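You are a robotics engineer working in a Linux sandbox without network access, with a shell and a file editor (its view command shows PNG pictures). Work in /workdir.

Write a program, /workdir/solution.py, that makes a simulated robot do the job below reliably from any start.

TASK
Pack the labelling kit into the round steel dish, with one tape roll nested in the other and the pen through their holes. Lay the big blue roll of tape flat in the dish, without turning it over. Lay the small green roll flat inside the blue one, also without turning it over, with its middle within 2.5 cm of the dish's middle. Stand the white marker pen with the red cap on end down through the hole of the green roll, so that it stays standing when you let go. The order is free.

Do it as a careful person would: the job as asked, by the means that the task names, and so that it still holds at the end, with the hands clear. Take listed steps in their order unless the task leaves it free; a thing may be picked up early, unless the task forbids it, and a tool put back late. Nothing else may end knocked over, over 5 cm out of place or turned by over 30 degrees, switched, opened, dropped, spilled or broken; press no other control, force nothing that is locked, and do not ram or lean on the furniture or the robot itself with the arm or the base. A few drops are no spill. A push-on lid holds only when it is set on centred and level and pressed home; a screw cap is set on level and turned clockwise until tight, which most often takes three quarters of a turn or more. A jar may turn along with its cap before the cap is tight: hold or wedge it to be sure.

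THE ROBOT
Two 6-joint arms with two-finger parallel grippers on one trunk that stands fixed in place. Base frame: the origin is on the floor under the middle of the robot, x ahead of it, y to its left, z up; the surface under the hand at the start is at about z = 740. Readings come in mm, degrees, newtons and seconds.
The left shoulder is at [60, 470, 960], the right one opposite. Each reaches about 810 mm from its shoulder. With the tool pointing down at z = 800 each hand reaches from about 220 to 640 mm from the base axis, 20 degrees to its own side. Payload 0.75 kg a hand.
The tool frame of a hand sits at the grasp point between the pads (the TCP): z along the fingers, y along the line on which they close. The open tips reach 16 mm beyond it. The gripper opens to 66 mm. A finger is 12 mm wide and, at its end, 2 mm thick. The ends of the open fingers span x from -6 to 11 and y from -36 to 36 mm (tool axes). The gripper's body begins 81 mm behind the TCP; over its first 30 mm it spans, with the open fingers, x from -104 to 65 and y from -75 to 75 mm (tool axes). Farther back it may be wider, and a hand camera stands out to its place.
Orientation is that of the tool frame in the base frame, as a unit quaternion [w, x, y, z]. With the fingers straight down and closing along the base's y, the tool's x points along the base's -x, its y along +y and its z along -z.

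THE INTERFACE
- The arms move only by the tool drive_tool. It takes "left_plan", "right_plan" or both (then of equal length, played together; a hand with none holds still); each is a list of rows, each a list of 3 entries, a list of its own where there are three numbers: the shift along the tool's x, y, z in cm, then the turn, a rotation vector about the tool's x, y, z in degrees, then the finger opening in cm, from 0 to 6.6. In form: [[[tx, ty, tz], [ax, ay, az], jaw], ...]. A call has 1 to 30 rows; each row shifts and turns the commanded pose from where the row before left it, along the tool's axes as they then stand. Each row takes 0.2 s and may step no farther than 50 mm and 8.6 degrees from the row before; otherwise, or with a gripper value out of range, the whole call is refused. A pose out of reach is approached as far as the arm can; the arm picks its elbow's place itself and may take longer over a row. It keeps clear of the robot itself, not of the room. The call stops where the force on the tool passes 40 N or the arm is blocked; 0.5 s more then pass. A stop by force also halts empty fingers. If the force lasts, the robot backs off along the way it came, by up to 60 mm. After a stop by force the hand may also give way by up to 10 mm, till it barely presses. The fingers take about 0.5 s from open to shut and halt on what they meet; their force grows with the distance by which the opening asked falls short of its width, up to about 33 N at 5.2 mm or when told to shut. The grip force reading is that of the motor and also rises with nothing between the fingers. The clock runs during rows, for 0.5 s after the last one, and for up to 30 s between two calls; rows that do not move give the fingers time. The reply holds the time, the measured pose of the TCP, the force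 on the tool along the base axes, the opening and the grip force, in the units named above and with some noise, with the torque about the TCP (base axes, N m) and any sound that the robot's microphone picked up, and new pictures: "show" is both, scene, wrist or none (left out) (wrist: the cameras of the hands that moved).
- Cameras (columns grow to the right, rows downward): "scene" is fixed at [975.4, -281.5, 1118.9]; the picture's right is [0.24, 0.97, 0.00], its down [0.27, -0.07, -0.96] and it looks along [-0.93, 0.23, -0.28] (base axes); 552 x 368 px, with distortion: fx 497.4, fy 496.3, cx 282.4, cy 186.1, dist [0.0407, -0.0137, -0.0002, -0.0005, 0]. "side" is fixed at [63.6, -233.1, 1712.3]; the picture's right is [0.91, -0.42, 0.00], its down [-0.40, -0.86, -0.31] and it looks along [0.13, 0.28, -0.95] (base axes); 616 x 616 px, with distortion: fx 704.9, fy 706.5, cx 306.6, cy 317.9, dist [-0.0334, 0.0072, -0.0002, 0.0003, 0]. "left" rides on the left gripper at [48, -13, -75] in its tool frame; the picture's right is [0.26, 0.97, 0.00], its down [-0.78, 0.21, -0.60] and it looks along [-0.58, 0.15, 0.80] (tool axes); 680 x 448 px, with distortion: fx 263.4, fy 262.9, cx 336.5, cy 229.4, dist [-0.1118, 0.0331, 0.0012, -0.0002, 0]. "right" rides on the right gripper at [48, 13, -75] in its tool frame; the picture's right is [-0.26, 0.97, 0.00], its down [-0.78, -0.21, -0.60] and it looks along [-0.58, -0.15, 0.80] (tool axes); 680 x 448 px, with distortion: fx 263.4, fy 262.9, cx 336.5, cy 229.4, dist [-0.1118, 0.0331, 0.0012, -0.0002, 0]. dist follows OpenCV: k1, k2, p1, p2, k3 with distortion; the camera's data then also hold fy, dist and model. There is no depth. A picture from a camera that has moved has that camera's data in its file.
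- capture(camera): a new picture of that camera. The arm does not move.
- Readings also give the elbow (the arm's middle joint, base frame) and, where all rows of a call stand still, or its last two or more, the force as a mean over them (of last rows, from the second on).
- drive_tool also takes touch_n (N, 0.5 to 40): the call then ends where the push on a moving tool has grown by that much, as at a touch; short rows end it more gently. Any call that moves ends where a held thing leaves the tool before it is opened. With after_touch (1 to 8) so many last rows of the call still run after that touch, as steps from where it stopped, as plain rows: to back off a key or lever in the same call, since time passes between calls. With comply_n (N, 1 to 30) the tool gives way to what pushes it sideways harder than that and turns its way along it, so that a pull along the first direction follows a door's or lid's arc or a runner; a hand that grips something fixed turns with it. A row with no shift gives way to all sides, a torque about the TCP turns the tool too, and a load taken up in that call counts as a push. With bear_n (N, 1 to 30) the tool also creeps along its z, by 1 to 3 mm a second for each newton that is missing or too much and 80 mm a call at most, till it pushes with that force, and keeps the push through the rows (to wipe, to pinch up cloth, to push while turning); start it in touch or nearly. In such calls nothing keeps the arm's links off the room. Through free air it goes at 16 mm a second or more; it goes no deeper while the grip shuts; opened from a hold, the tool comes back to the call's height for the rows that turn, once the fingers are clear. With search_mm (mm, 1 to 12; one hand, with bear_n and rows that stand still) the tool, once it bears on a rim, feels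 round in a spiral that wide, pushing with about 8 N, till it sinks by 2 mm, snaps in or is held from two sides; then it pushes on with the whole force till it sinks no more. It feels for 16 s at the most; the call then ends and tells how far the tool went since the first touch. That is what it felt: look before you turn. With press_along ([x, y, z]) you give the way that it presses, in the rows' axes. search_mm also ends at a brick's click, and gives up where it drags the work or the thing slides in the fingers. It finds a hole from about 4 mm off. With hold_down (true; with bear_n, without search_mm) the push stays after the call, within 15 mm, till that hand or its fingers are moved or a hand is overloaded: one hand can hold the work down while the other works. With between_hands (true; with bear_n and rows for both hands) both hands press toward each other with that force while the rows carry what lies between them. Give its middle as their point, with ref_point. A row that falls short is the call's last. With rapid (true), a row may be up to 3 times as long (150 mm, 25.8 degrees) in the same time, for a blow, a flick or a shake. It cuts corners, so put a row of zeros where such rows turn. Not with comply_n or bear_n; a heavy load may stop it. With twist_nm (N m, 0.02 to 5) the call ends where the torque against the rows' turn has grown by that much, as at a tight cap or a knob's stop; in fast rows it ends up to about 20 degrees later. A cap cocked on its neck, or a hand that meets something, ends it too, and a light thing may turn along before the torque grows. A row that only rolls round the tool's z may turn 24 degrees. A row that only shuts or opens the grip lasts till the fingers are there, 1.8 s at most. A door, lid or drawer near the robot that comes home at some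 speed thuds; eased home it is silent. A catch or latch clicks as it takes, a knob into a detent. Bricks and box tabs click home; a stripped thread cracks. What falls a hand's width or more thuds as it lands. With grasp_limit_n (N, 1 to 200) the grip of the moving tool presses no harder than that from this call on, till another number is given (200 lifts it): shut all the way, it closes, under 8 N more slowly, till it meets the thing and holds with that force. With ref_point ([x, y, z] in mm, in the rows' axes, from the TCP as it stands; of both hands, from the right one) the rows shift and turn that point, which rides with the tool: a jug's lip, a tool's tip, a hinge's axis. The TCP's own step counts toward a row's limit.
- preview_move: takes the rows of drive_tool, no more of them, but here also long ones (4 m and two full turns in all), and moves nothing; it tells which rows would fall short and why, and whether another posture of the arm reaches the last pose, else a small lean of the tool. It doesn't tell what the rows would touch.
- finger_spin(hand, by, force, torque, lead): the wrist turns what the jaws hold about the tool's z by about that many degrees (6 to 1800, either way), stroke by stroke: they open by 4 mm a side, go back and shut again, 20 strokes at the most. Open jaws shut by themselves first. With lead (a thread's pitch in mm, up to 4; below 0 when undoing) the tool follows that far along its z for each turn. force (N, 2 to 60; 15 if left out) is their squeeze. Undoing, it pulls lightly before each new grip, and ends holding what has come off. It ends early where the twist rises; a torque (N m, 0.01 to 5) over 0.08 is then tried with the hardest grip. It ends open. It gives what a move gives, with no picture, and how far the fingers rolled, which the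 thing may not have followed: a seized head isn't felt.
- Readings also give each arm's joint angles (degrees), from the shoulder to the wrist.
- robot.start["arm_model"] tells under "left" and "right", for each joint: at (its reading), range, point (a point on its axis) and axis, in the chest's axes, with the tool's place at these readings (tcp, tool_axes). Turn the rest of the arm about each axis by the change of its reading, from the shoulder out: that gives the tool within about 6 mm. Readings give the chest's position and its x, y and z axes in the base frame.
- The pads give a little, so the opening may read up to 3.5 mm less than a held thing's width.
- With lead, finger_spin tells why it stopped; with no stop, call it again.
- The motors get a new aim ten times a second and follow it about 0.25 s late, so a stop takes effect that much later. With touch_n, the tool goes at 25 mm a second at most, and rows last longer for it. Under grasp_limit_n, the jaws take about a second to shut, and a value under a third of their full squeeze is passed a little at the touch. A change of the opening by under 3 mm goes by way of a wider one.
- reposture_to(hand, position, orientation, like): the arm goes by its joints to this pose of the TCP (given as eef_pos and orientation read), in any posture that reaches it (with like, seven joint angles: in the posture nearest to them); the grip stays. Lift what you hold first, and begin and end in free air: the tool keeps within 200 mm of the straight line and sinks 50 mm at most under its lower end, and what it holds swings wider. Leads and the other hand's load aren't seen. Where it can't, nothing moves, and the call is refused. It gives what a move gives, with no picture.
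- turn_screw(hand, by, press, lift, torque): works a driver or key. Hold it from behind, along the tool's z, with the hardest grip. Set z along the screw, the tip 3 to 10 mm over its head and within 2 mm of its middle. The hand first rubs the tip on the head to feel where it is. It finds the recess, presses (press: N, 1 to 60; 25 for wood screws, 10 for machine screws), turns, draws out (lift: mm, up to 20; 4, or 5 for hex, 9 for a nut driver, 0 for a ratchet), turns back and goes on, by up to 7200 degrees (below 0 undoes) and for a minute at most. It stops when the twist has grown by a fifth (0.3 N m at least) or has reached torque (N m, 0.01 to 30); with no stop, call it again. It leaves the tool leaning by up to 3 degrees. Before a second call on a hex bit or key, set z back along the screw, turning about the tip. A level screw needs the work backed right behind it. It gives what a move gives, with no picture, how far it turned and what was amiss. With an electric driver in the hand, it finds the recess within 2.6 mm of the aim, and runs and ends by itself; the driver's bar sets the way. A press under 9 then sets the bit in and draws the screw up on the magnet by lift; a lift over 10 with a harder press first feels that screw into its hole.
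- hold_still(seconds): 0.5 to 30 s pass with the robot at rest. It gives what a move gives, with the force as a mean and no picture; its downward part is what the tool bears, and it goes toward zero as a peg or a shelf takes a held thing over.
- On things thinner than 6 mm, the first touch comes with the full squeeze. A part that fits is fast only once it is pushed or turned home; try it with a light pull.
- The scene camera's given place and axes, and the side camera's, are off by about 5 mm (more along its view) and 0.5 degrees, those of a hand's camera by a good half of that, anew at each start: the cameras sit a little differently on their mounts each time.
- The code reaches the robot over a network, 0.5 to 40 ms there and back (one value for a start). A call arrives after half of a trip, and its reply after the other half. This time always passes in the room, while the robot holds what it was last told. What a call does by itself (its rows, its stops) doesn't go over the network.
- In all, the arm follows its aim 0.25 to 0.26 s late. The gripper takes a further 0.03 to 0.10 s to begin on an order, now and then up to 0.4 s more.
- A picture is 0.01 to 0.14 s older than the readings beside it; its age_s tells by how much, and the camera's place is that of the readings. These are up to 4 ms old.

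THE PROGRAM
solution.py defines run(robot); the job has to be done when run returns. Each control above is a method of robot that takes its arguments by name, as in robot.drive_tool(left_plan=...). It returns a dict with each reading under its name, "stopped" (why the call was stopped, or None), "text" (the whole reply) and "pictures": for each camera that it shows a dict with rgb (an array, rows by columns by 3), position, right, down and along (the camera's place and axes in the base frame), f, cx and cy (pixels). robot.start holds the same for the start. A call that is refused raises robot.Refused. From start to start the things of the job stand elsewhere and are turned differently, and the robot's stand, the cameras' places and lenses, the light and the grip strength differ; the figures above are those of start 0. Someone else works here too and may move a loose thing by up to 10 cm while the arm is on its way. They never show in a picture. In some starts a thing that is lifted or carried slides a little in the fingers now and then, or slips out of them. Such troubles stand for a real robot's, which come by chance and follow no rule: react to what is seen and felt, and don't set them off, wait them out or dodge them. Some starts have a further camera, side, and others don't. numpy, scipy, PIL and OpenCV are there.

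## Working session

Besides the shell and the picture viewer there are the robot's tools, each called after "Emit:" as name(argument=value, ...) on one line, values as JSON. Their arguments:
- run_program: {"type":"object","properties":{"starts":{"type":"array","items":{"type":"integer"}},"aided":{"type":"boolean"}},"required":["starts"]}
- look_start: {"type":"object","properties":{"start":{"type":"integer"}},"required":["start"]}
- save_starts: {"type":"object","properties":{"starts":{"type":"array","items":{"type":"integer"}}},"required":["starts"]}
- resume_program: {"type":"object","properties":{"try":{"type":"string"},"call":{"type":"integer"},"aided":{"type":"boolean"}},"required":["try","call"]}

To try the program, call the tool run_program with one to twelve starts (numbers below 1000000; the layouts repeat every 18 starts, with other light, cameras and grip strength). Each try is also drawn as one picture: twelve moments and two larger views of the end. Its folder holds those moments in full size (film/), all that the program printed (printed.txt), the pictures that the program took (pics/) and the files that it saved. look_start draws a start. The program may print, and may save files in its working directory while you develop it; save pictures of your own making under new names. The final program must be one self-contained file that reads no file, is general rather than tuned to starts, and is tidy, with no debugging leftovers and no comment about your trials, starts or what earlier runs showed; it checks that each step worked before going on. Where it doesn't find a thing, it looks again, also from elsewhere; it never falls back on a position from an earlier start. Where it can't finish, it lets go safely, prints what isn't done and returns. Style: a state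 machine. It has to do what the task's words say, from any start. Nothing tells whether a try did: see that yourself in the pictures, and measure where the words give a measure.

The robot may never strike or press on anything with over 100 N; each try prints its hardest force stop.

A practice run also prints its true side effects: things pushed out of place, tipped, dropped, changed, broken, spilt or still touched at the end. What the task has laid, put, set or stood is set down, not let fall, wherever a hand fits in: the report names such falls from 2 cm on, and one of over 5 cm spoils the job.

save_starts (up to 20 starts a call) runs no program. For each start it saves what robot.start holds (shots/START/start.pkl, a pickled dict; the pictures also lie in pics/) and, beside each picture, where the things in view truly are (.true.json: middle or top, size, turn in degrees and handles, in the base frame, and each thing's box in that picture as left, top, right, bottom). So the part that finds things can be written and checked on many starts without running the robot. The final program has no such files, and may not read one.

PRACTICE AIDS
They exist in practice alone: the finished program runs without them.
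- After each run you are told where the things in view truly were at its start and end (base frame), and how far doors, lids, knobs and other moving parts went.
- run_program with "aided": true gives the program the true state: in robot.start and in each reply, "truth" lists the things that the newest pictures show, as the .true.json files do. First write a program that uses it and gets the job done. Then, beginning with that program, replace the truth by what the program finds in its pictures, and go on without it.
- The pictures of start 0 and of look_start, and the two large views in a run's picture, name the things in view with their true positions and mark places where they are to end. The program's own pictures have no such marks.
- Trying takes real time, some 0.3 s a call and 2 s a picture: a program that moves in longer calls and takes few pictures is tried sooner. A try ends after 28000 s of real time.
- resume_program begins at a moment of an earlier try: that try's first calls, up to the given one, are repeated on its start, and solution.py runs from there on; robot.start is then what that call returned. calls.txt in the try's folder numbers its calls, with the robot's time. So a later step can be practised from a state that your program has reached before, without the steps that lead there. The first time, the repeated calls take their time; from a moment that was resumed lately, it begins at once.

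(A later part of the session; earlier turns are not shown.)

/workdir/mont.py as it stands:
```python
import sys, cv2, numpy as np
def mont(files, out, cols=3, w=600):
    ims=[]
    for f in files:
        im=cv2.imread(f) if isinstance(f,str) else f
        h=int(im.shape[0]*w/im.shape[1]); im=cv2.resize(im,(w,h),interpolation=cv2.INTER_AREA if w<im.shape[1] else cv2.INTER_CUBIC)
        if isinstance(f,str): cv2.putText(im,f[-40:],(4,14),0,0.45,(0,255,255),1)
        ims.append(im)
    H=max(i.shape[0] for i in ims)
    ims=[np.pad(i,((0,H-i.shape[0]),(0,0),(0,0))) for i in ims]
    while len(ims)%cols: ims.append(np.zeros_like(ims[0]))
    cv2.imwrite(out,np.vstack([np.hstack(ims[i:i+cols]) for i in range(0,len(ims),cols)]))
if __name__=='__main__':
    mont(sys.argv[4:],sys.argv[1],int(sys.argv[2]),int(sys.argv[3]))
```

View /workdir/v/side.png

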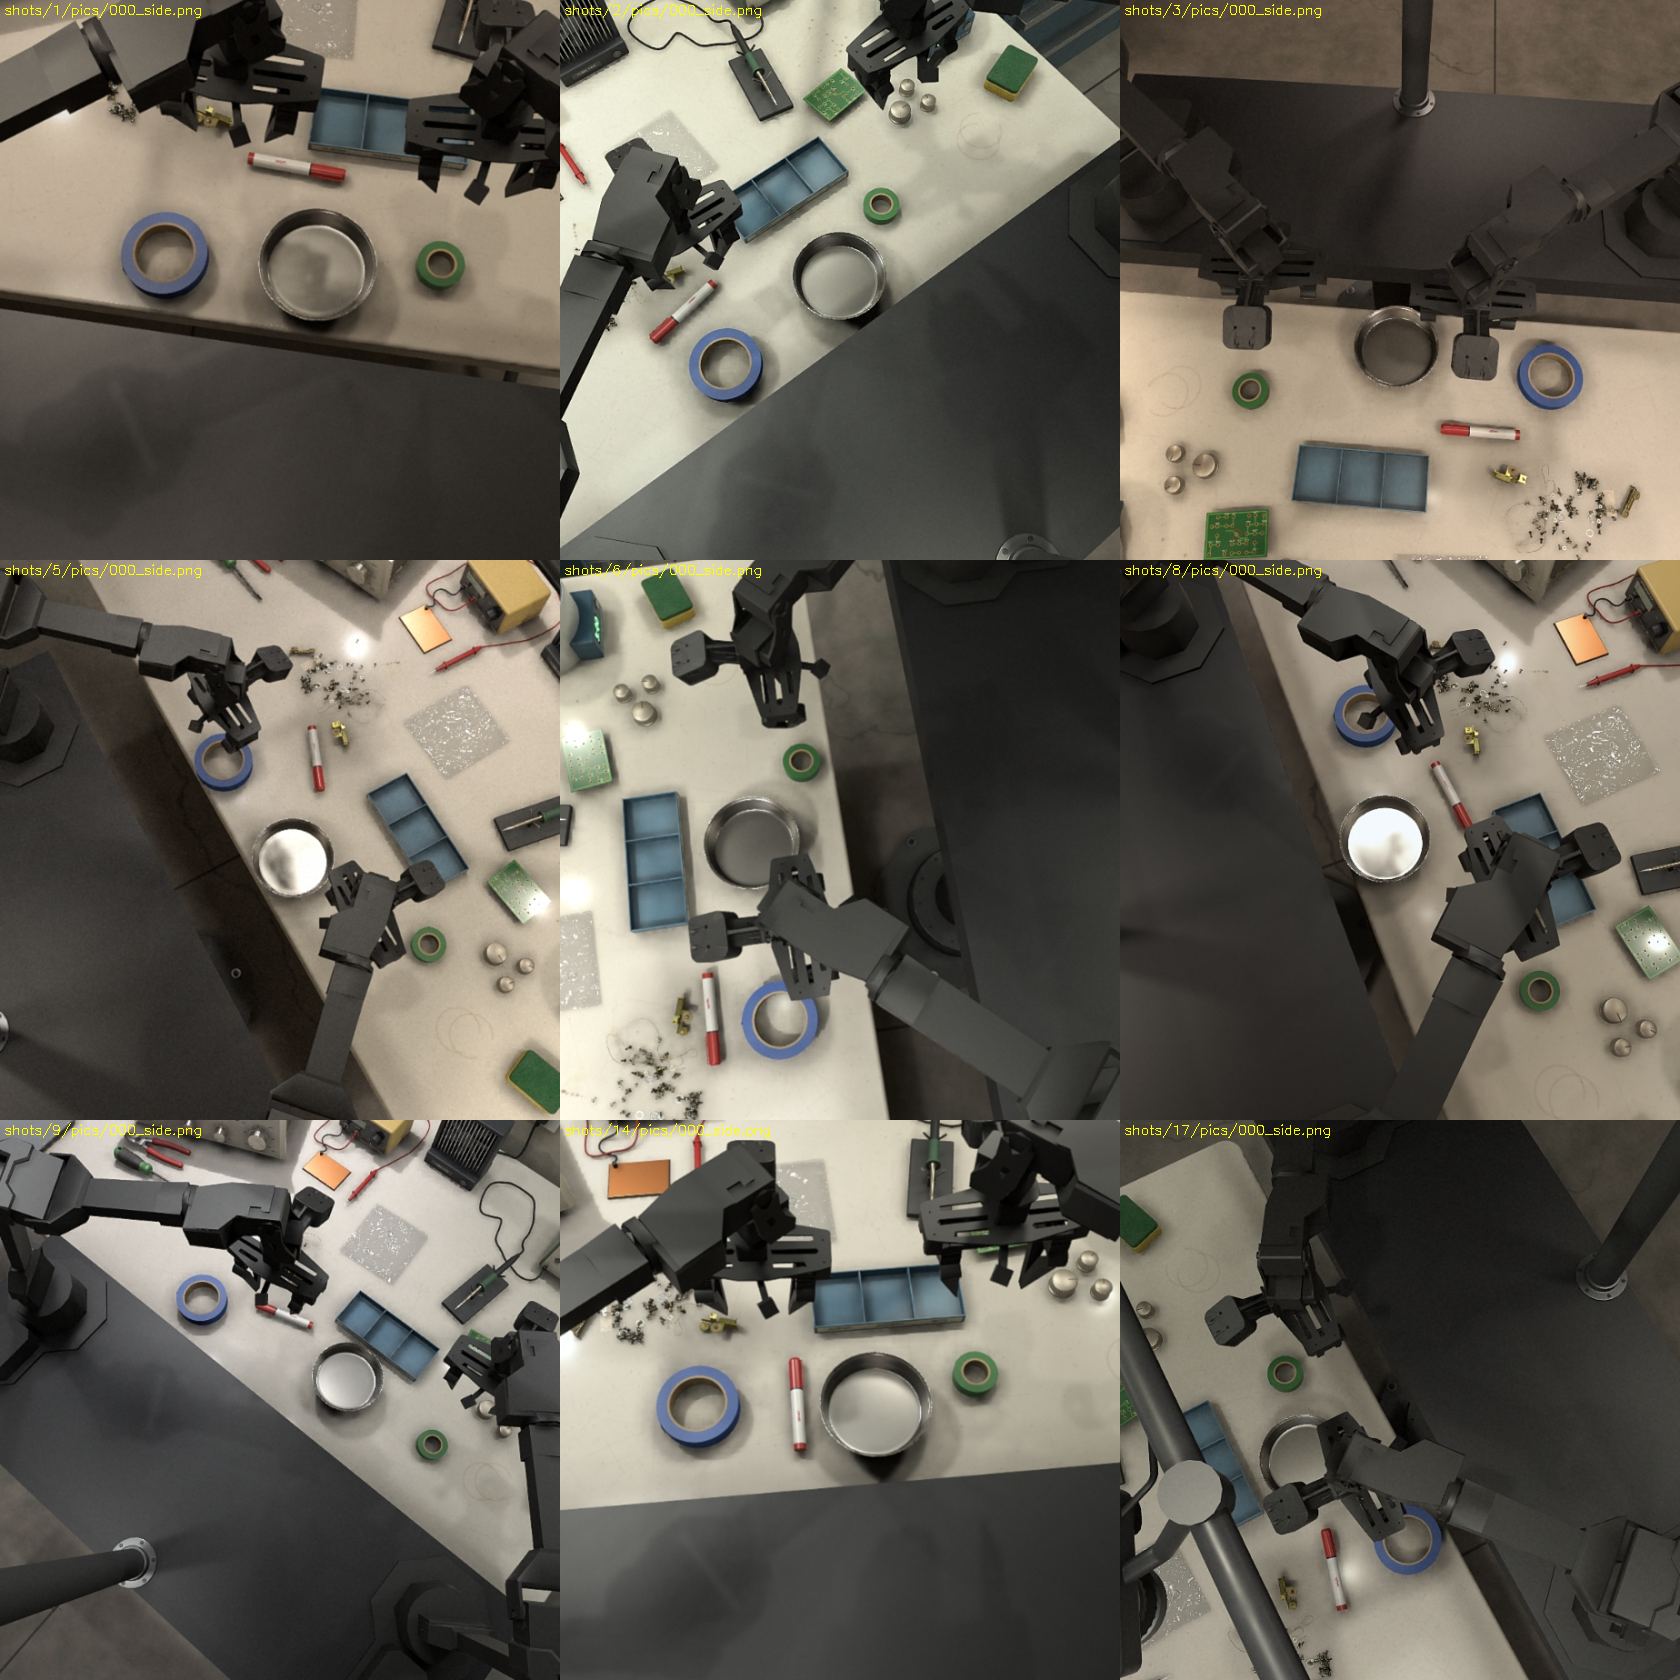

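View /workdir/v/scene.png

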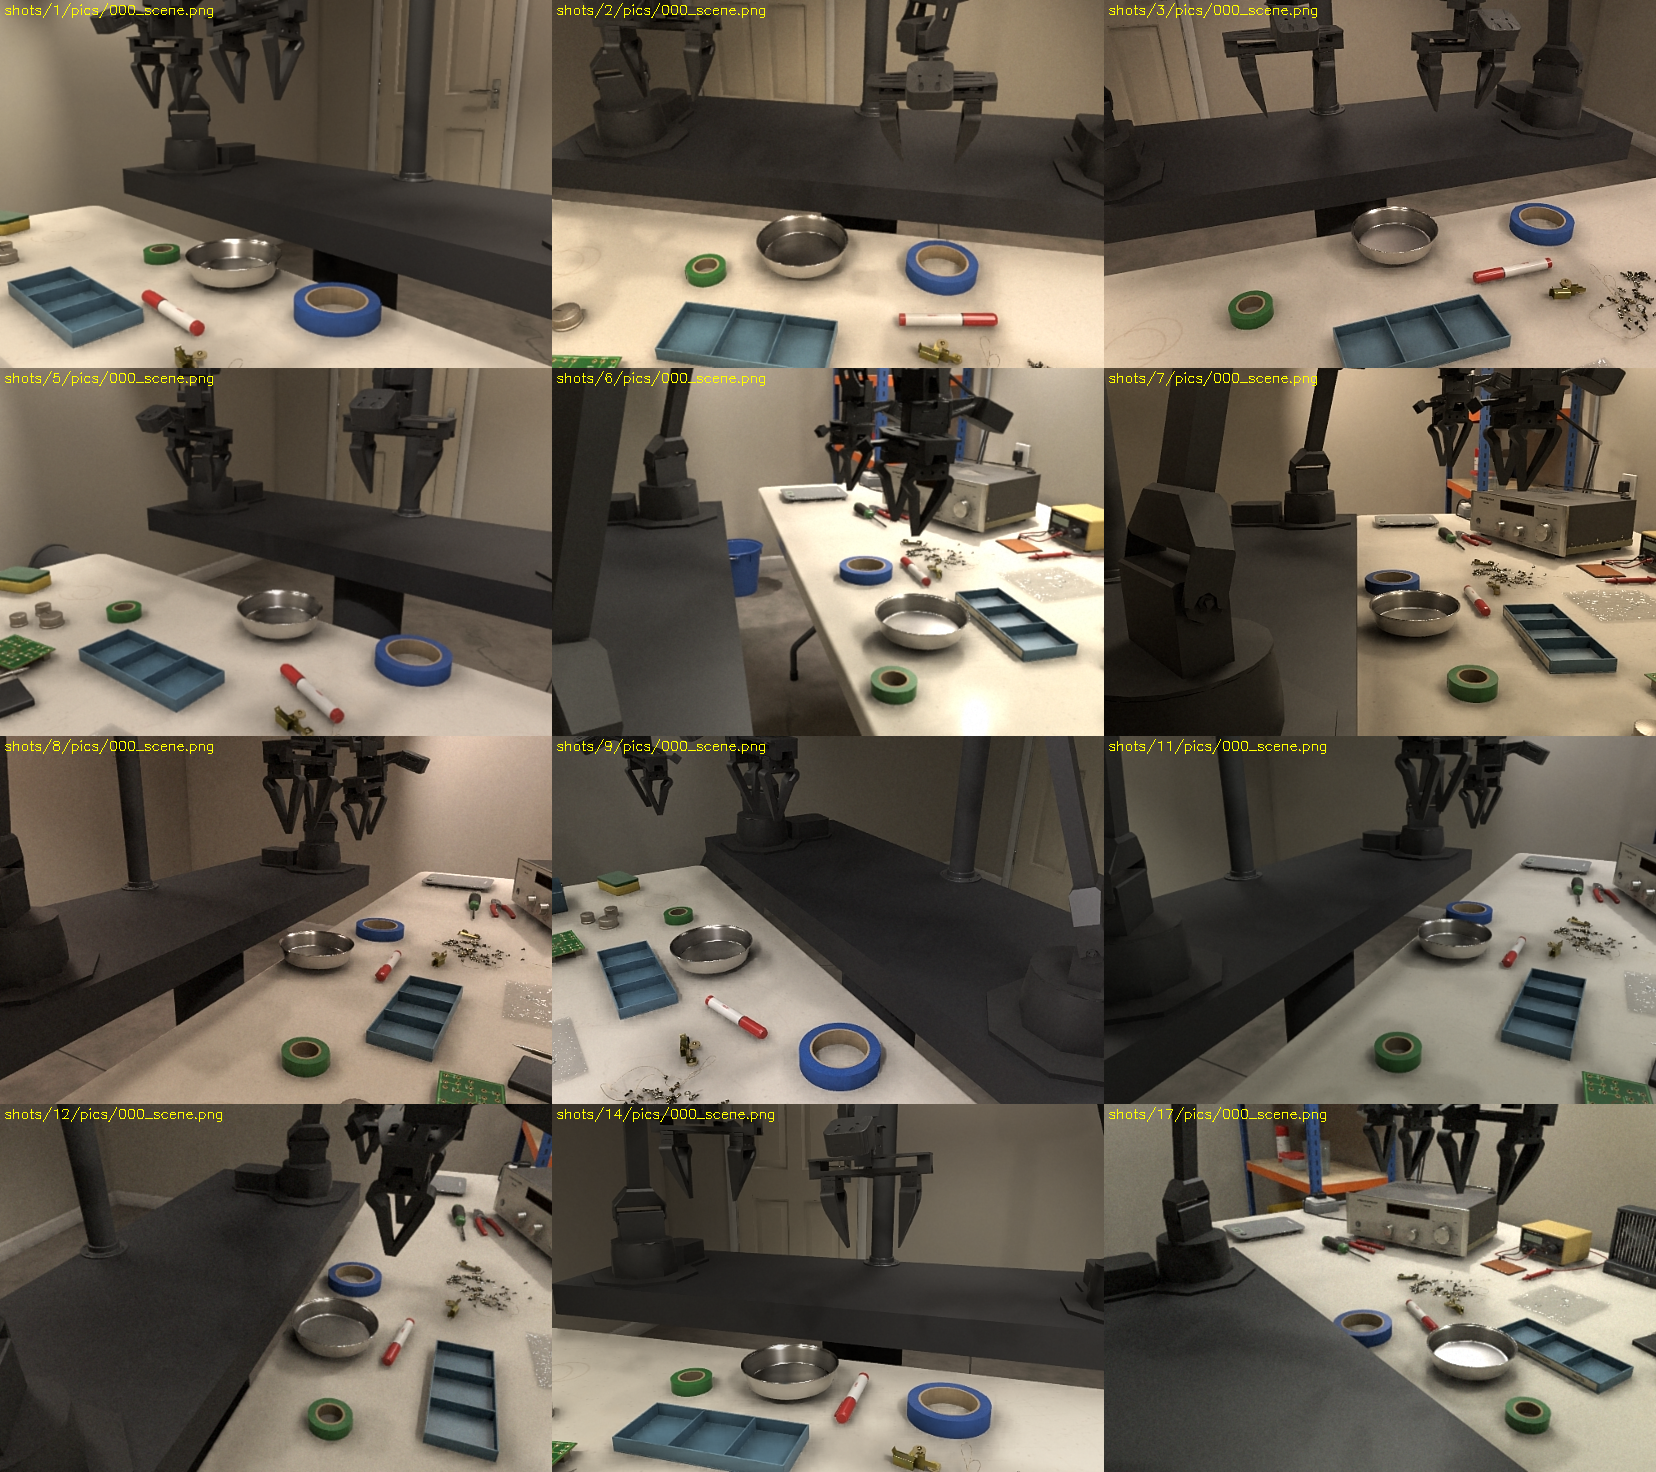

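View /workdir/v/left.png

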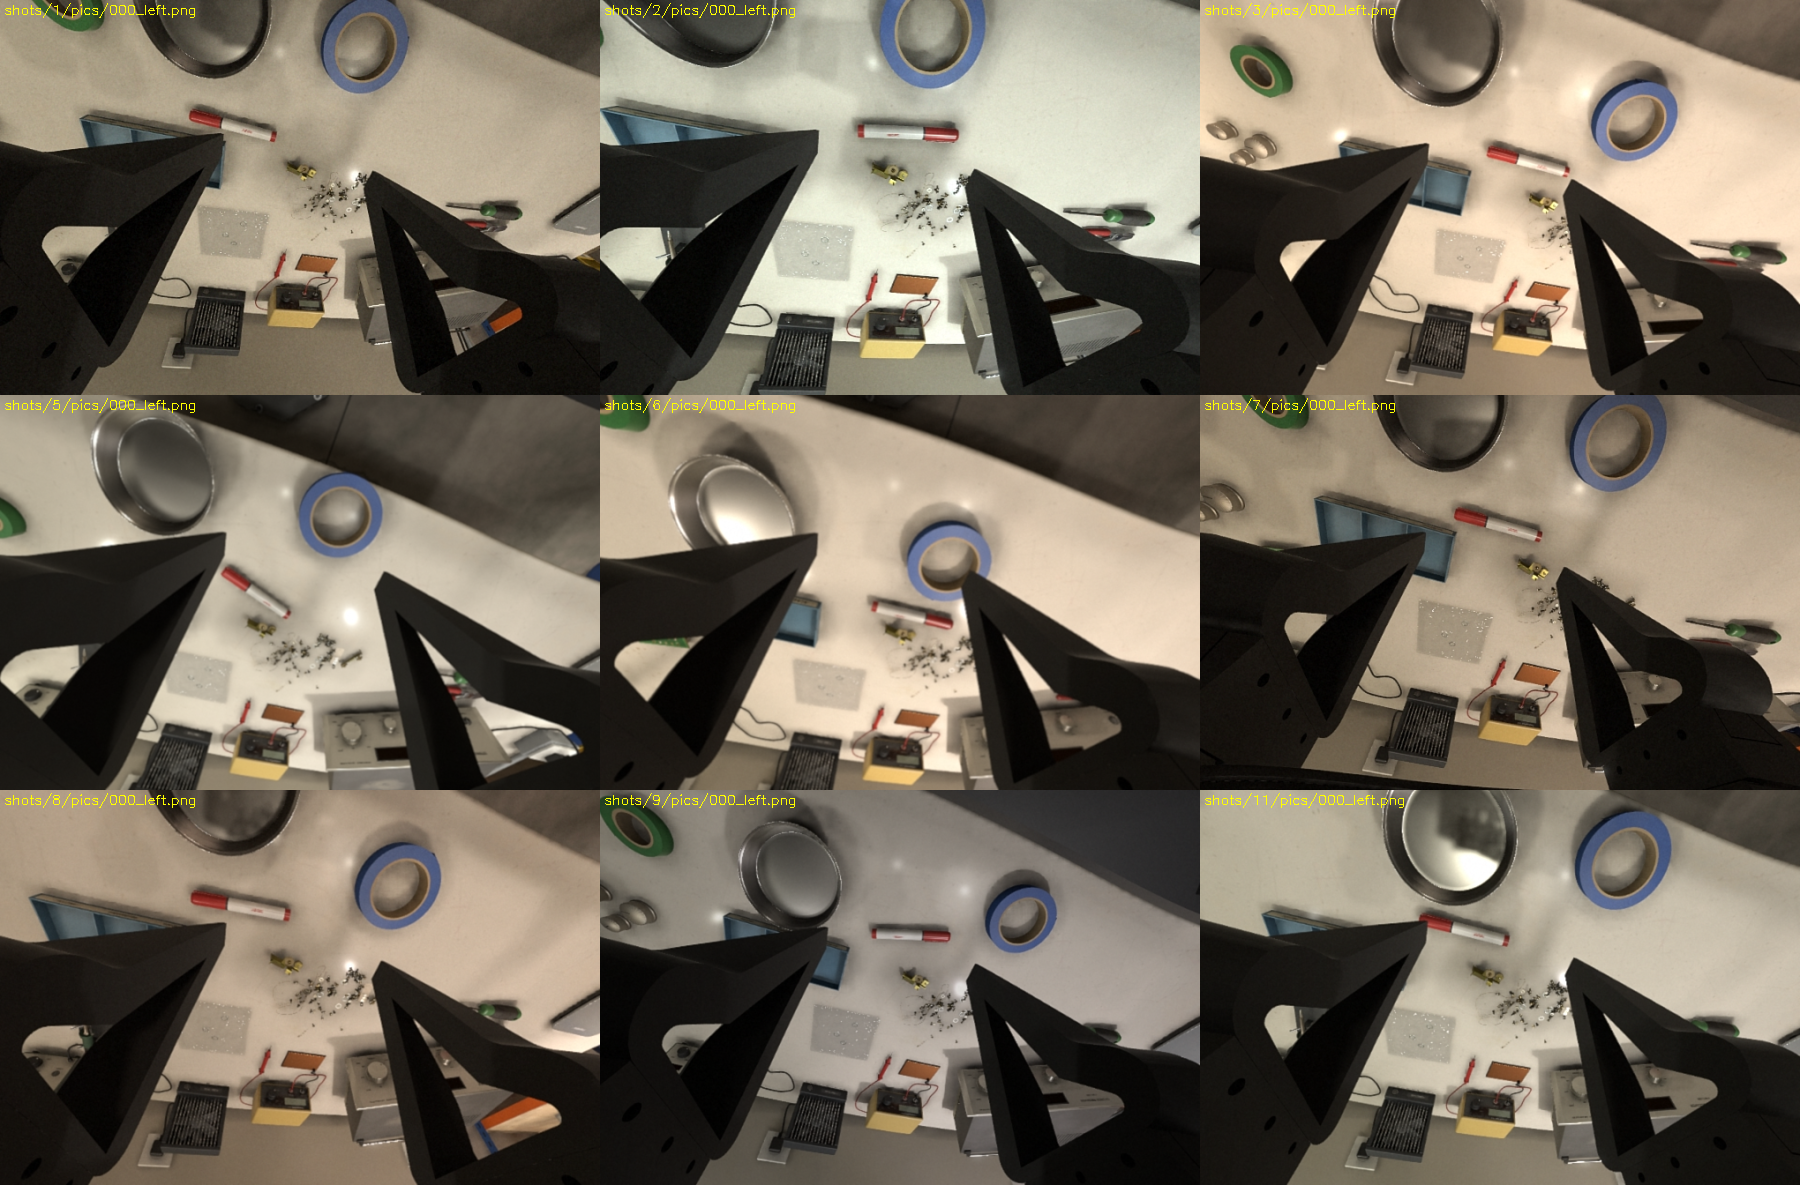

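```bash
cd /workdir; cat > solution.py <<'E'
import numpy as np, pickle, os, sys
from scipy.spatial.transform import Rotation as Rot
LOG=[]
def qR(q): return Rot.from_quat([q[1],q[2],q[3],q[0]]).as_matrix()
DOWN=np.diag([-1.,1,-1])
def Rz(a): return Rot.from_euler('z',a,degrees=True).as_matrix()
def Ry(a): return Rot.from_euler('y',a,degrees=True).as_matrix()
def run(robot):
    st=robot.start
    print(os.getcwd(), os.listdir('.'), [m for m in dir(robot) if not m.startswith('_')])
    cmd={h:[np.array(st[h+'_eef_pos']),qR(st[h+'_orientation']),6.6] for h in('left','right')}
    T={t['name']:t for t in st['truth']} if isinstance(st['truth'],list) else st['truth']
    print(type(st['truth']), list(T))
    def go(h,p=None,R=None,jaw=None,show='wrist',still=2,tag='',**kw):
        p0,R0,j0=cmd[h]
        p=p0 if p is None else np.array(p,float); R=R0 if R is None else R; jaw=j0 if jaw is None else jaw
        rv=Rot.from_matrix(R0.T@R).as_rotvec()
        n=int(max(1,np.ceil(np.linalg.norm(p-p0)/25),np.ceil(np.degrees(np.linalg.norm(rv))/7)))
        rows=[]
        for i in range(n):
            Ri=R0@Rot.from_rotvec(rv*i/n).as_matrix()
            rows.append([list(Ri.T@(p-p0)/n/10),list(np.degrees(rv)/n),jaw])
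        rows+=[[[0,0,0],[0,0,0],jaw]]*still
        if show: kw['show']=show
        r=robot.drive_tool(**{h+'_plan':rows},**kw)
        cmd[h]=[p,R,jaw]
        m=np.array(r[h+'_eef_pos']); Rm=qR(r[h+'_orientation'])
        print(len(LOG),tag,h,'t',r['time_s'],'cmd',p.round(1),'err',(m-p).round(1),'rot',np.degrees(Rot.from_matrix(Rm@R.T).as_rotvec()).round(1),'F',r[h+'_wrist_force'],'open',r[h+'_opening'],r['stopped'],r[h+'_joint angles'])
        LOG.append(dict(h=h,p=p,R=R,r=r,tag=tag))
        return r
    r=go('left',show=None); print(r['text']); print(r.keys())
    go('left',show=None)
    b=np.array(T['masking tape']['centre']); d=np.array(T['steel parts dish']['centre']); g=np.array(T['insulating tape']['centre']); pn=np.array(T['marker pen']['centre'])
    go('right',[330,-330,1000],DOWN,show=None)
    r=go('left',[b[0],b[1],950],DOWN); print(r['text'])
    go('left',[b[0],b[1],880],DOWN)
    go('left',[b[0],b[1]+47,830],DOWN,show='both')
    go('left',jaw=4.0,still=4)
    go('left',jaw=2.0,still=4)
    go('left',jaw=0,still=4,show='both')
    go('left',[b[0],b[1],900],DOWN@Ry(15),jaw=6.6)
    go('left',[b[0]+20,b[1],860],Rz(-50)@DOWN)
    go('left',[pn[0],pn[1],860],Rz(-50)@DOWN)
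    go('left',[pn[0]-30,pn[1],800],Rz(-80)@DOWN)
    go('left',[pn[0],pn[1],820],DOWN)
    go('left',[d[0],d[1]+90,860],Rz(-60)@DOWN@Ry(15))
    go('left',[d[0],d[1]+60,860],Rz(-60)@DOWN@Ry(45))
    go('left',[d[0],d[1]+30,890],Rz(-60)@DOWN@Ry(60),show='both')
    go('left',[330,300,1000],DOWN,show=None)
    go('right',[g[0],g[1],900],DOWN)
    go('right',[g[0],g[1],830],DOWN)
    go('right',[g[0],g[1]-23,800],DOWN)
    go('right',[g[0]+20,g[1],850],Rz(50)@DOWN)
    go('right',[d[0],d[1],850],Rz(50)@DOWN)
    go('right',[d[0],d[1],850],DOWN,show='both')
    pickle.dump(dict(start=st,log=LOG),open('log.pkl','wb'))
E
```

```text
(no output)
```

Emit:
run_program(starts=[0], aided=true)

```text
start 0: the program ran to its end; ended at 47 s after 24 calls; force stops 1, the hardest at 50 N; side effects: none; picture: runs/002_start0/film.png
truly, at the start (base frame, mm): masking tape middle [266.0, 202.0, 752.0], turned 118.0 degrees; steel parts dish middle [284.0, -115.0, 761.0], turned -36.0 degrees; insulating tape middle [246.0, -273.0, 749.0], turned 166.0 degrees; parts dish top [284.0, -115.0, 754.0], turned -36.0 degrees; marker pen middle [345.0, 57.0, 749.0], turned -4.0 degrees; pulled tuning knob middle [480.0, -350.0, 749.0], turned -90.0 degrees; pulled tone knob middle [465.0, -405.0, 749.0], turned -10.0 degrees; pulled tone knob middle [515.0, -395.0, 749.0], turned -50.0 degrees; dial cord pulley middle [447.0, 165.0, 756.0], turned to 0.0 degrees (shut 0.0, open 360.0); three pulley bracket middle [455.0, 162.0, 753.0], turned -90.0 degrees; sorting tray middle [478.0, -85.0, 750.0], turned -90.0 degrees; dial cord pulley middle [457.0, 183.0, 744.0], turned to -0.0 degrees (shut 0.0, open 360.0); tuner circuit board middle [580.0, -275.0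, 749.0], turned -82.0 degrees; snapped dial cord middle [497.0, 204.0, 751.0]; sponge middle [420.0, -570.0, 756.0]; bath lid middle [650.0, -530.0, 871.0], turned -90.0 degrees
truly, at the end (base frame, mm): masking tape middle [358.0, 246.0, 752.0], turned 131.0 degrees; steel parts dish middle [284.0, -115.0, 761.0], turned -36.0 degrees; insulating tape middle [246.0, -273.0, 749.0], turned 166.0 degrees; parts dish top [284.0, -115.0, 754.0], turned -36.0 degrees; marker pen middle [345.0, 57.0, 749.0], turned -4.0 degrees; dial cord pulley middle [447.0, 165.0, 756.0], turned to 0.0 degrees (shut 0.0, open 360.0); dial cord pulley middle [457.0, 183.0, 744.0], turned to -0.0 degrees (shut 0.0, open 360.0); three pulley bracket middle [455.0, 162.0, 753.0], turned -90.0 degrees; 5 mm pan head screw middle [486.0, 213.0, 742.0], turned -81.0 degrees; 6 mm pan head screw middle [489.0, 218.0, 742.0], turned -65.0 degrees; 5 mm pan head screw middle [494.0, 221.0, 742.0], turned 14.0 degrees; snapped dial cord middle [497.0, 204.0, 751.0]; 6 mm pan head screw middle [496.0, 191.0, 742.0], turned -158.0 degrees; 5 mm pan head screw middle [508.0, 219.0, 742.0], turned -19.0 degrees; 5 mm pan head screw middle [510.0, 211.0, 742.0], turned 15.0 degrees; 5 mm pan head screw middle [514.0, 216.0, 742.0], turned 73.0 degrees
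truly, parts that move: dial cord pulley turns from 0 (shut) to 360 (open) degrees: 0 at the start, 0 to 0 on the way, 0 at the end; dial cord pulley turns from 0 (shut) to 360 (open) degrees: -0 at the start, -0 to -0 on the way, -0 at the end; dial cord pulley turns from 0 (shut) to 360 (open) degrees: -0 at the start, -0 to -0 on the way, -0 at the end; dial cord pulley turns from 0 (shut) to 360 (open) degrees: -0 at the start, -0 to -0 on the way, -0 at the end; dial cord pulley turns from 0 (shut) to 360 (open) degrees: -0 at the start, -0 to -0 on the way, -0 at the end
. 900.] err [-1.3  1.1  4.5] rot [-0.8 -0.4  0.1] F [-10.7, 9.8, -2.5] open 66.0 None [46.0, 9.3, 0.0, 110.5, 11.7, 70.4, 41.0]
10  left t 19.2 cmd [286. 202. 860.] err [ 1.7 -2.6  5.5] rot [-1.  -0.4  0.7] F [5.4, -3.9, 4.1] open 66.0 None [49.7, 9.9, 0.0, 116.9, 0.4, 52.2, 0.2]
11  left t 21.6 cmd [345.  57. 860.] err [-0.2  1.6  3.1] rot [-0.5 -0.2  0.3] F [-10.7, 17.4, -0.8] open 66.0 None [55.3, 34.6, 0.0, 77.0, 0.2, 67.9, 5.5]
12  left t 23.6 cmd [315.  57. 800.] err [ 3.2 -2.5  9. ] rot [-1.1 -0.7  0.3] F [2.9, -4.1, 5.7] open 66.0 None [58.2, 37.0, 0.0, 84.2, -0.2, 57.6, -21.4]
13  left t 26.9 cmd [345.  57. 820.] err [-0.3  0.   4.1] rot [-0.3 -0.2 -0.1] F [-8.7, 12.6, 0.1] open 66.0 None [55.4, 38.2, 0.0, 78.6, 0.1, 62.8, 55.2]
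14  left t 29.7 cmd [284. -25. 860.] err [ 1.3 -1.7  5.2] rot [-0.5 -0.4  0.4] F [-12.0, 26.6, -2.0] open 66.0 None [65.1, 63.7, 0.0, 22.7, 1.4, 108.0, 5.7]
15  left t 30.4 cmd [284. -55. 860.] err [ 1.1 28.5  5.2] rot [-25.6 -15.1   0.1] F [-4.1, 9.1, 1.2] open 66.0 None [65.2, 68.1, 0.0, 14.0, 1.3, 113.2, 5.6]
16  left t 31.2 cmd [284. -85. 890.] err [  1.   58.4 -24.8] rot [-38.6 -22.5   0. ] F [-0.8, 1.6, 0.8] open 66.0 None [65.2, 68.3, 0.0, 13.7, 1.3, 113.4, 5.6]
17  left t 35.0 cmd [ 330.  300. 1000.] err [  12.7  -51.1 -210.2] rot [-33.4 -20.5 -17. ] F [-4.5, 4.8, 4.4] open 64.8 stopped in row 16 (left hand): the force on the tool passed its limit at 50 N (the readings are from after the stop); the commanded pose is now the measured one [24.1, 18.4, 0.0, 141.0, 110.0, 27.3, -98.6]
18  right t 37.1 cmd [ 246. -273.  900.] err [ 4.2 -2.2  2. ] rot [ 0.  -0.3  0.2] F [1.6, 0.1, 7.2] open 66.0 None [45.9, -7.5, 0.0, 130.5, -0.2, 56.8, 45.8]
19  right t 38.6 cmd [ 246. -273.  830.] err [3.8 0.6 2.1] rot [ 0.1 -0.3  0.1] F [2.3, 1.5, 7.0] open 66.0 None [46.3, 2.8, 0.0, 135.7, -0.2, 41.2, 46.3]
20  right t 40.0 cmd [ 246. -296.  800.] err [2.5 0.5 2.8] rot [ 0.  -0.3  0. ] F [2.2, 2.6, 5.1] open 66.0 None [42.9, 5.9, 0.0, 140.5, -0.2, 33.4, 43.1]
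21  right t 42.5 cmd [ 266. -273.  850.] err [-2.2 -5.4 -9.5] rot [-1.4  1.1  0.1] F [0.0, 0.1, -10.8] open 66.0 None [43.4, 3.5, 0.0, 132.5, -0.2, 45.8, -6.5]
22  right t 44.9 cmd [ 284. -115.  850.] err [ 1.1 -5.  -3.1] rot [-0.4 -0.   0.2] F [-6.9, -13.4, 0.7] open 66.0 None [57.4, 22.2, 0.0, 101.9, -0.3, 56.1, 7.3]
23  right t 47.5 cmd [ 284. -115.  850.] err [ 0.1 -3.6 -2.1] rot [-0.5  0.   0.5] F [-6.7, -10.8, 0.1] open 66.0 None [57.6, 22.4, 0.0, 101.5, -0.3, 56.6, 57.3]
```

```bash
cd /workdir; ls runs/002_start0 runs/002_start0/pics | head -70; head -c 5000 runs/002_start0/printed.txt; cat runs/002_start0/calls.txt | cut -c1-200 | head -30
```

```text
runs/002_start0:
calls.txt
film
film.png
log.pkl
pics
printed.txt
solution.py

runs/002_start0/pics:
000_left.json
000_left.png
000_right.json
000_right.png
000_scene.json
000_scene.png
000_side.json
000_side.png
004_left.json
004_left.png
006_left.json
006_left.png
007_left.json
007_left.png
007_scene.json
007_scene.png
008_left.json
008_left.png
009_left.json
009_left.png
010_left.json
010_left.png
010_scene.json
010_scene.png
011_left.json
011_left.png
012_left.json
012_left.png
013_left.json
013_left.png
015_left.json
015_left.png
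016_left.json
016_left.png
018_left.json
018_left.png
019_left.json
019_left.png
020_left.json
020_left.png
020_scene.json
020_scene.png
022_right.json
022_right.png
024_right.json
024_right.png
025_right.json
025_right.png
026_right.json
026_right.png
028_right.json
028_right.png
029_right.json
029_right.png
029_scene.json
029_scene.png
/workdir/runs/002_start0 ['.link', 'solution.py', 'printed.txt', 'pics'] ['Refused', 'start']
<class 'list'> ['masking tape', 'steel parts dish', 'insulating tape', 'parts dish', 'marker pen', 'pulled tuning knob', 'pulled tone knob', 'dial cord pulley', 'three pulley bracket', 'sorting tray', 'tuner circuit board', 'snapped dial cord', 'sponge', 'bath lid']
0  left t 1.2 cmd [352.5  28.5 976.3] err [-0.3  0.4  0.2] rot [0.1 0.1 0. ] F [-8.0, 12.7, -4.3] open 66.0 None [56.5, 38.7, 0.0, 47.7, 0.0, 94.8, 56.3]
time_s: 1.2
left_eef_pos: [352.2, 28.9, 976.5]
left_orientation: [-0.005, 0.002, 1.0, 0.009]
left_wrist_force: [-8.0, 12.7, -4.3]
left_mean force: [-7.76, 11.53, -5.42]
left_torque: [-0.26, -0.2, 0.02]
left_opening: 66.0
left_grip_force: 0.2
left_joint angles: [56.5, 38.7, 0.0, 47.7, 0.0, 94.8, 56.3]
left_elbow: [189.0, 274.8, 1157.1]
right_eef_pos: [404.7, -356.1, 998.2]
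right_orientation: [-0.004, -0.001, 1.0, -0.001]
right_wrist_force: [0.5, -0.5, 1.3]
right_mean force: [0.88, -0.25, 0.86]
right_torque: [0.0, 0.24, 0.03]
right_opening: 66.0
right_grip_force: 0.2
right_joint angles: [18.2, 2.2, 0.0, 99.3, 0.1, 79.1, 18.0]
right_elbow: [127.0, -448.0, 1257.2]
left joints allow a turn about the tool's z of: [230.0, -110.0]
chest position: [0.0, 0.0, 960.1]
chest axes: [[1.0, 0.0, 0.0], [0.0, 1.0, 0.0], [0.0, 0.0, 1.0]]
dict_keys(['stopped', 'text', 'time_s', 'left_eef_pos', 'left_orientation', 'left_wrist_force', 'left_mean force', 'left_torque', 'left_opening', 'left_grip_force', 'left_joint angles', 'left_elbow', 'right_eef_pos', 'right_orientation', 'right_wrist_force', 'right_mean force', 'right_torque', 'right_opening', 'right_grip_force', 'right_joint angles', 'right_elbow', "left joints allow a turn about the tool's z of", 'chest position', 'chest axes', 'truth', 'pictures'])
1  left t 2.3 cmd [352.5  28.5 976.3] err [-0.2  0.3  0.3] rot [0.  0.1 0. ] F [-6.3, 10.3, -4.7] open 66.0 None [56.5, 38.7, 0.0, 47.7, 0.0, 94.8, 56.3]
2  right t 4.0 cmd [ 330. -330. 1000.] err [ 2.  -0.6 -3.2] rot [-0.3  0.6  0. ] F [12.9, 6.0, 4.1] open 66.0 None [27.2, -8.2, 0.0, 111.5, 0.0, 77.5, 27.1]
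3  left t 6.6 cmd [266. 202. 950.] err [-1.8 -0.8 -1.6] rot [ 0.1  0.3 -0.2] F [8.4, -12.2, 2.1] open 66.0 None [52.7, 0.1, 0.0, 111.7, 0.2, 68.4, 52.4]
time_s: 6.6
left_eef_pos: [264.2, 201.2, 948.4]
left_orientation: [-0.003, 0.002, 1.0, 0.001]
left_wrist_force: [8.4, -12.2, 2.1]
left_mean force: [7.91, -11.69, 1.7]
left_torque: [0.35, 0.17, 0.01]
left_opening: 66.0
left_grip_force: 0.0
left_joint angles: [52.7, 0.1, 0.0, 111.7, 0.2, 68.4, 52.4]
left_elbow: [97.1, 422.1, 1259.9]
right_eef_pos: [331.1, -330.9, 996.7]
right_orientation: [-0.005, 0.0, 1.0, -0.003]
right_wrist_force: [11.9, 4.7, 2.6]
right_mean force: [11.44, 5.04, 2.32]
right_torque: [-0.07, 0.32, 0.01]
right_opening: 66.0
right_grip_force: 0.0
right_joint angles: [27.2, -8.3, 0.0, 111.7, 0.0, 77.4, 27.1]
right_elbow: [74.0, -463.0, 1265.1]
left joints allow a turn about the tool's z of: [220.0, -120.0]
chest position: [0.0, 0.0, 960.1]
chest axes: [[1.0, 0.0, 0.0], [0.0, 1.0, 0.0], [0.0, 0.0, 1.0]]
4  left t 8.1 cmd [266. 202. 880.] err [-0.5 -2.4  6.9] rot [-1.1 -0.6 -0.1] F [2.1, -1.9, 6.4] open 66.0 None [52.6, 5.1, 0.0, 118.7, 0.3, 54.9, 52.4]
5  left t 9.7 cmd [266. 249. 830.] err [ 1.9 -4.3  6. ] rot [-1.1 -0.6 -0.1] F [2.0, -3.0, 6.3] open 66.0 None [47.1, 6.6, 0.0, 129.4, 0.6, 42.8, 46.5]
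6  left t 11.4 cmd [266. 249. 830.] err [ 1.6 -4.   5.2] rot [-1.1 -0.5 -0.1] F [0.6, -1.0, 4.9] open 40.0 None [47.1, 6.7, 0.0, 129.4, 0.6, 42.8, 46.5]
7  left t 13.2 cmd [266. 249. 830.] err [ 1.2 -3.3  4.6] rot [-1.  -0.7 -0.1] F [3.0, -1.3, 4.9] open 20.1 None [47.1, 6.7, 0.0, 129.6, 0.3, 42.5, 46.7]
8  left t 14.9 cmd [266. 249. 830.] err [ 0.9 -3.   4.3] rot [-0.9 -0.6 -0.1] F [-3.1, 2.5, 2.7] open 0.0 None [47.1, 6.7, 0.0, 129.6, 0.3, 42.6, 46.7]
9  left t 16.7 cmd [266. 202. 900.] err [-1.3  1.1  4.5] rot [-0.8 -0.4  0.1] F [-10.7, 9.8, -2.5] open 66.0 None [46.0, 9.3, 0.0, 110.5, 11.7, 70.4, 41.0]
10  left t 19.2 cmd [286. 202. 860.] err [ 1.7 -2.6  5.5] rot [-1.  -0.4  0.7] F [5.4, -3.9, 4.1] open 66.0 None [49.7, 9.9, 0.0, 116.9, 0.4, 52.2, 0.2]
11  left t 21.6 cmd [345.  57. 860.] err [-0.2  1.6  3.1] rot [-0.5 -0.2  0.3] F [-10.7, 17.4, -0.8] open 66.0 None [55.3, 34.6, 0.0, 77.0, 0.2, 67.9, 5.5]
12  left t 23.6 cmd [315.  57. 800.] err [ 3.2 -2.5  9. ] rot [-1.1 -0.7  0.3] F [2.9, -4.1, 5.7] open 66.0 None [58.2, 37.0, 0.0, 84.2, -0.2, 57.6, -21.4]
13  left t 26.9 cmd [345.  57. 820.] err [-0.3  0.   4.1] rot [-0.3 -0.2 -0.1] F [-8.7, 12.6, 0.1] open 66.0 None [55.4, 38.2, 0.0, 78.6, 0.1, 62.8, 55.2]
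14  left t 29.7 cmd [284. -25. 860.] err [ 1.3 -1.7  5.2] rot [-0.5 -0.4  0.4] F [-12.0, 26.6, -2.0] open 66.0 None [65.1, 63.7, 0.0, 22.7, 1.4, 108.0, 5.7]
15  left t 30.4 cmd [284. -55. 860.] err [ 1.1 28.5  5.2] rot [-25.6 -15.1   0.1] F [-4.1, 9.1, 1.2] open 66.0 None [65.2, 68.1, 0.0, 14.0, 1.3, 113.2, 5.6]
16  left t 31.2 cmd [284. -85. 890.] e1 1.2 s drive_tool
2 2.3 s drive_tool
3 4.0 s drive_tool
4 6.6 s drive_tool
5 8.1 s drive_tool
6 9.7 s drive_tool
7 11.4 s drive_tool
8 13.2 s drive_tool
9 14.9 s drive_tool
10 16.7 s drive_tool
11 19.2 s drive_tool
12 21.6 s drive_tool
13 23.6 s drive_tool
14 26.9 s drive_tool
15 29.7 s drive_tool
16 30.4 s drive_tool
17 31.2 s drive_tool
18 35.0 s drive_tool
19 37.1 s drive_tool
20 38.6 s drive_tool
21 40.0 s drive_tool
22 42.5 s drive_tool
23 44.9 s drive_tool
24 47.5 s drive_tool
```

View /workdir/runs/002_start0/film.png

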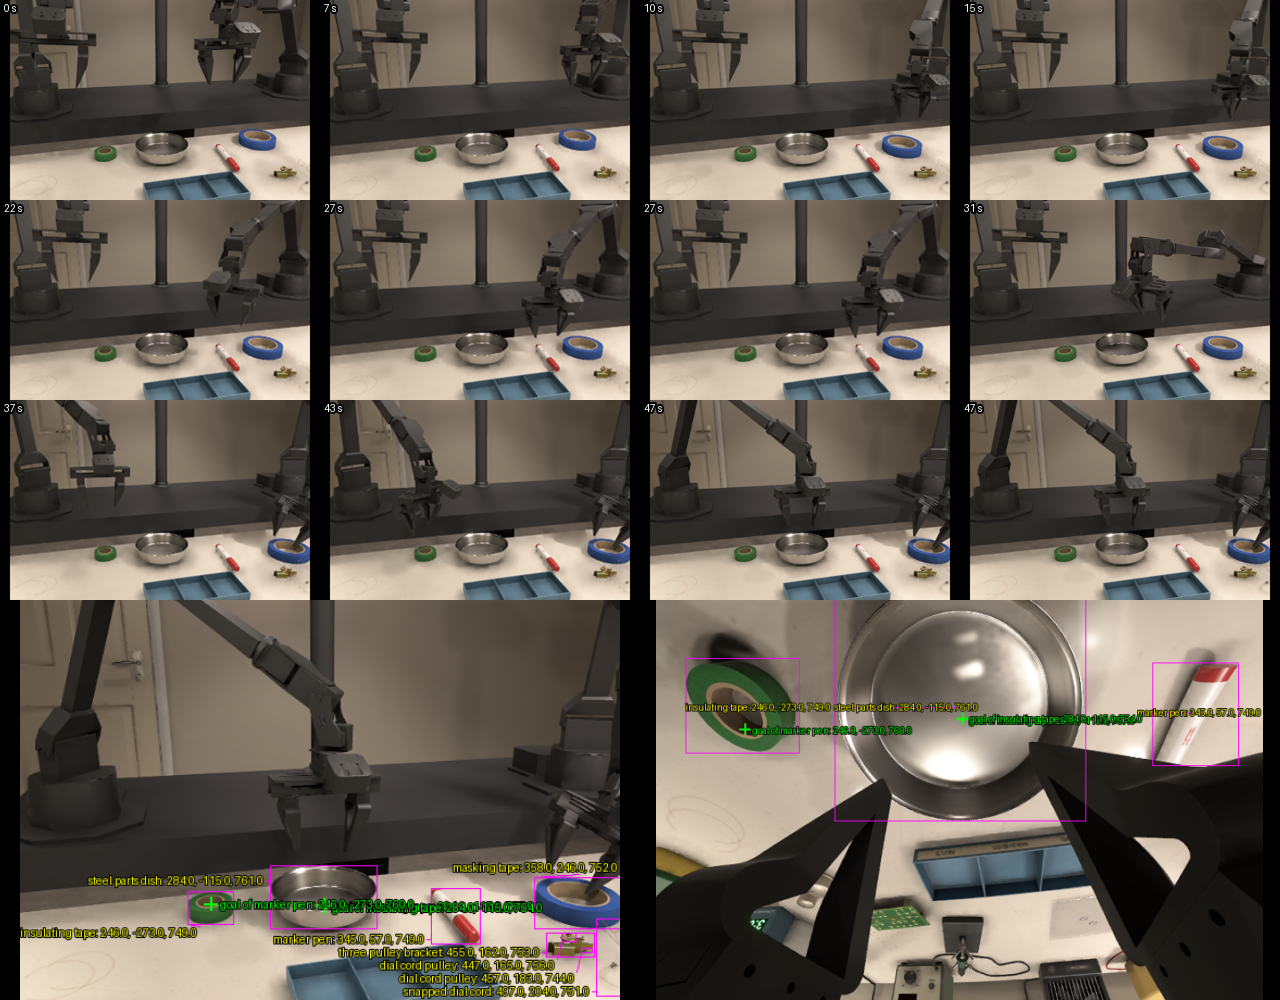

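```bash
cd /workdir; python3 -c "
import pickle
L=pickle.load(open('runs/002_start0/log.pkl','rb'))['log']
for i in (14,15,16,17): print(i,repr(L[i]['r']['stopped']), [l for l in L[i]['r']['text'].split('\n') if not l.startswith(('right_','chest','left_'))])
for i,l in enumerate(L):
    t={t['name']:t for t in l['r'].get('truth',[])}
    print(i,l['r']['time_s'],t.get('masking tape',{}).get('centre'))
"; python3 mont.py v/a.png 3 680 runs/002_start0/pics/{004,006,007,008,009,010,011,012,013}_left.png; python3 mont.py v/b.png 3 680 runs/002_start0/pics/{015,016,018}_left.png runs/002_start0/pics/{022,024,025,026,028,029}_right.png
```

```text
14 None ['time_s: 29.7', "left joints allow a turn about the tool's z of: [180.0, -170.0]"]
15 None ['time_s: 30.4', 'left hand out of reach, approached as far as the arm can: row 1 (row 1: joint 2 at its end (1 is at the shoulder); short by 6.0 mm and 5.0 degrees)', "left joints allow a turn about the tool's z of: [180.0, -170.0]"]
16 None ['time_s: 31.2', 'left hand out of reach, approached as far as the arm can: row 1 (row 1: joint 2 at its end (1 is at the shoulder); short by 13.0 mm and 5.0 degrees)', "left joints allow a turn about the tool's z of: [180.0, -170.0]"]
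17 'stopped in row 16 (left hand): the force on the tool passed its limit at 50 N (the readings are from after the stop); the commanded pose is now the measured one' ['time_s: 35.0', "left joints allow a turn about the tool's z of: [70.0, -270.0]", 'stops so far: 1, the hardest at 50 N', 'stopped in row 16 (left hand): the force on the tool passed its limit at 50 N (the readings are from after the stop); the commanded pose is now the measured one']
0 1.2 [266.0, 202.0, 752.0]
1 2.3 [266.0, 202.0, 752.0]
2 4.0 [266.0, 202.0, 752.0]
3 6.6 [266.0, 202.0, 752.0]
4 8.1 [266.0, 202.0, 752.0]
5 9.7 [318.0, 186.0, 753.0]
6 11.4 [320.0, 186.0, 752.0]
7 13.2 [320.0, 186.0, 752.0]
8 14.9 [320.0, 186.0, 752.0]
9 16.7 [320.0, 186.0, 752.0]
10 19.2 [320.0, 186.0, 752.0]
11 21.6 [320.0, 186.0, 752.0]
12 23.6 [320.0, 186.0, 752.0]
13 26.9 [320.0, 186.0, 752.0]
14 29.7 [320.0, 186.0, 752.0]
15 30.4 [320.0, 186.0, 752.0]
16 31.2 [320.0, 186.0, 752.0]
17 35.0 [358.0, 247.0, 752.0]
18 37.1 [358.0, 246.0, 752.0]
19 38.6 [358.0, 246.0, 752.0]
20 40.0 [358.0, 246.0, 752.0]
21 42.5 [358.0, 246.0, 752.0]
22 44.9 [358.0, 246.0, 752.0]
23 47.5 [358.0, 246.0, 752.0]
```

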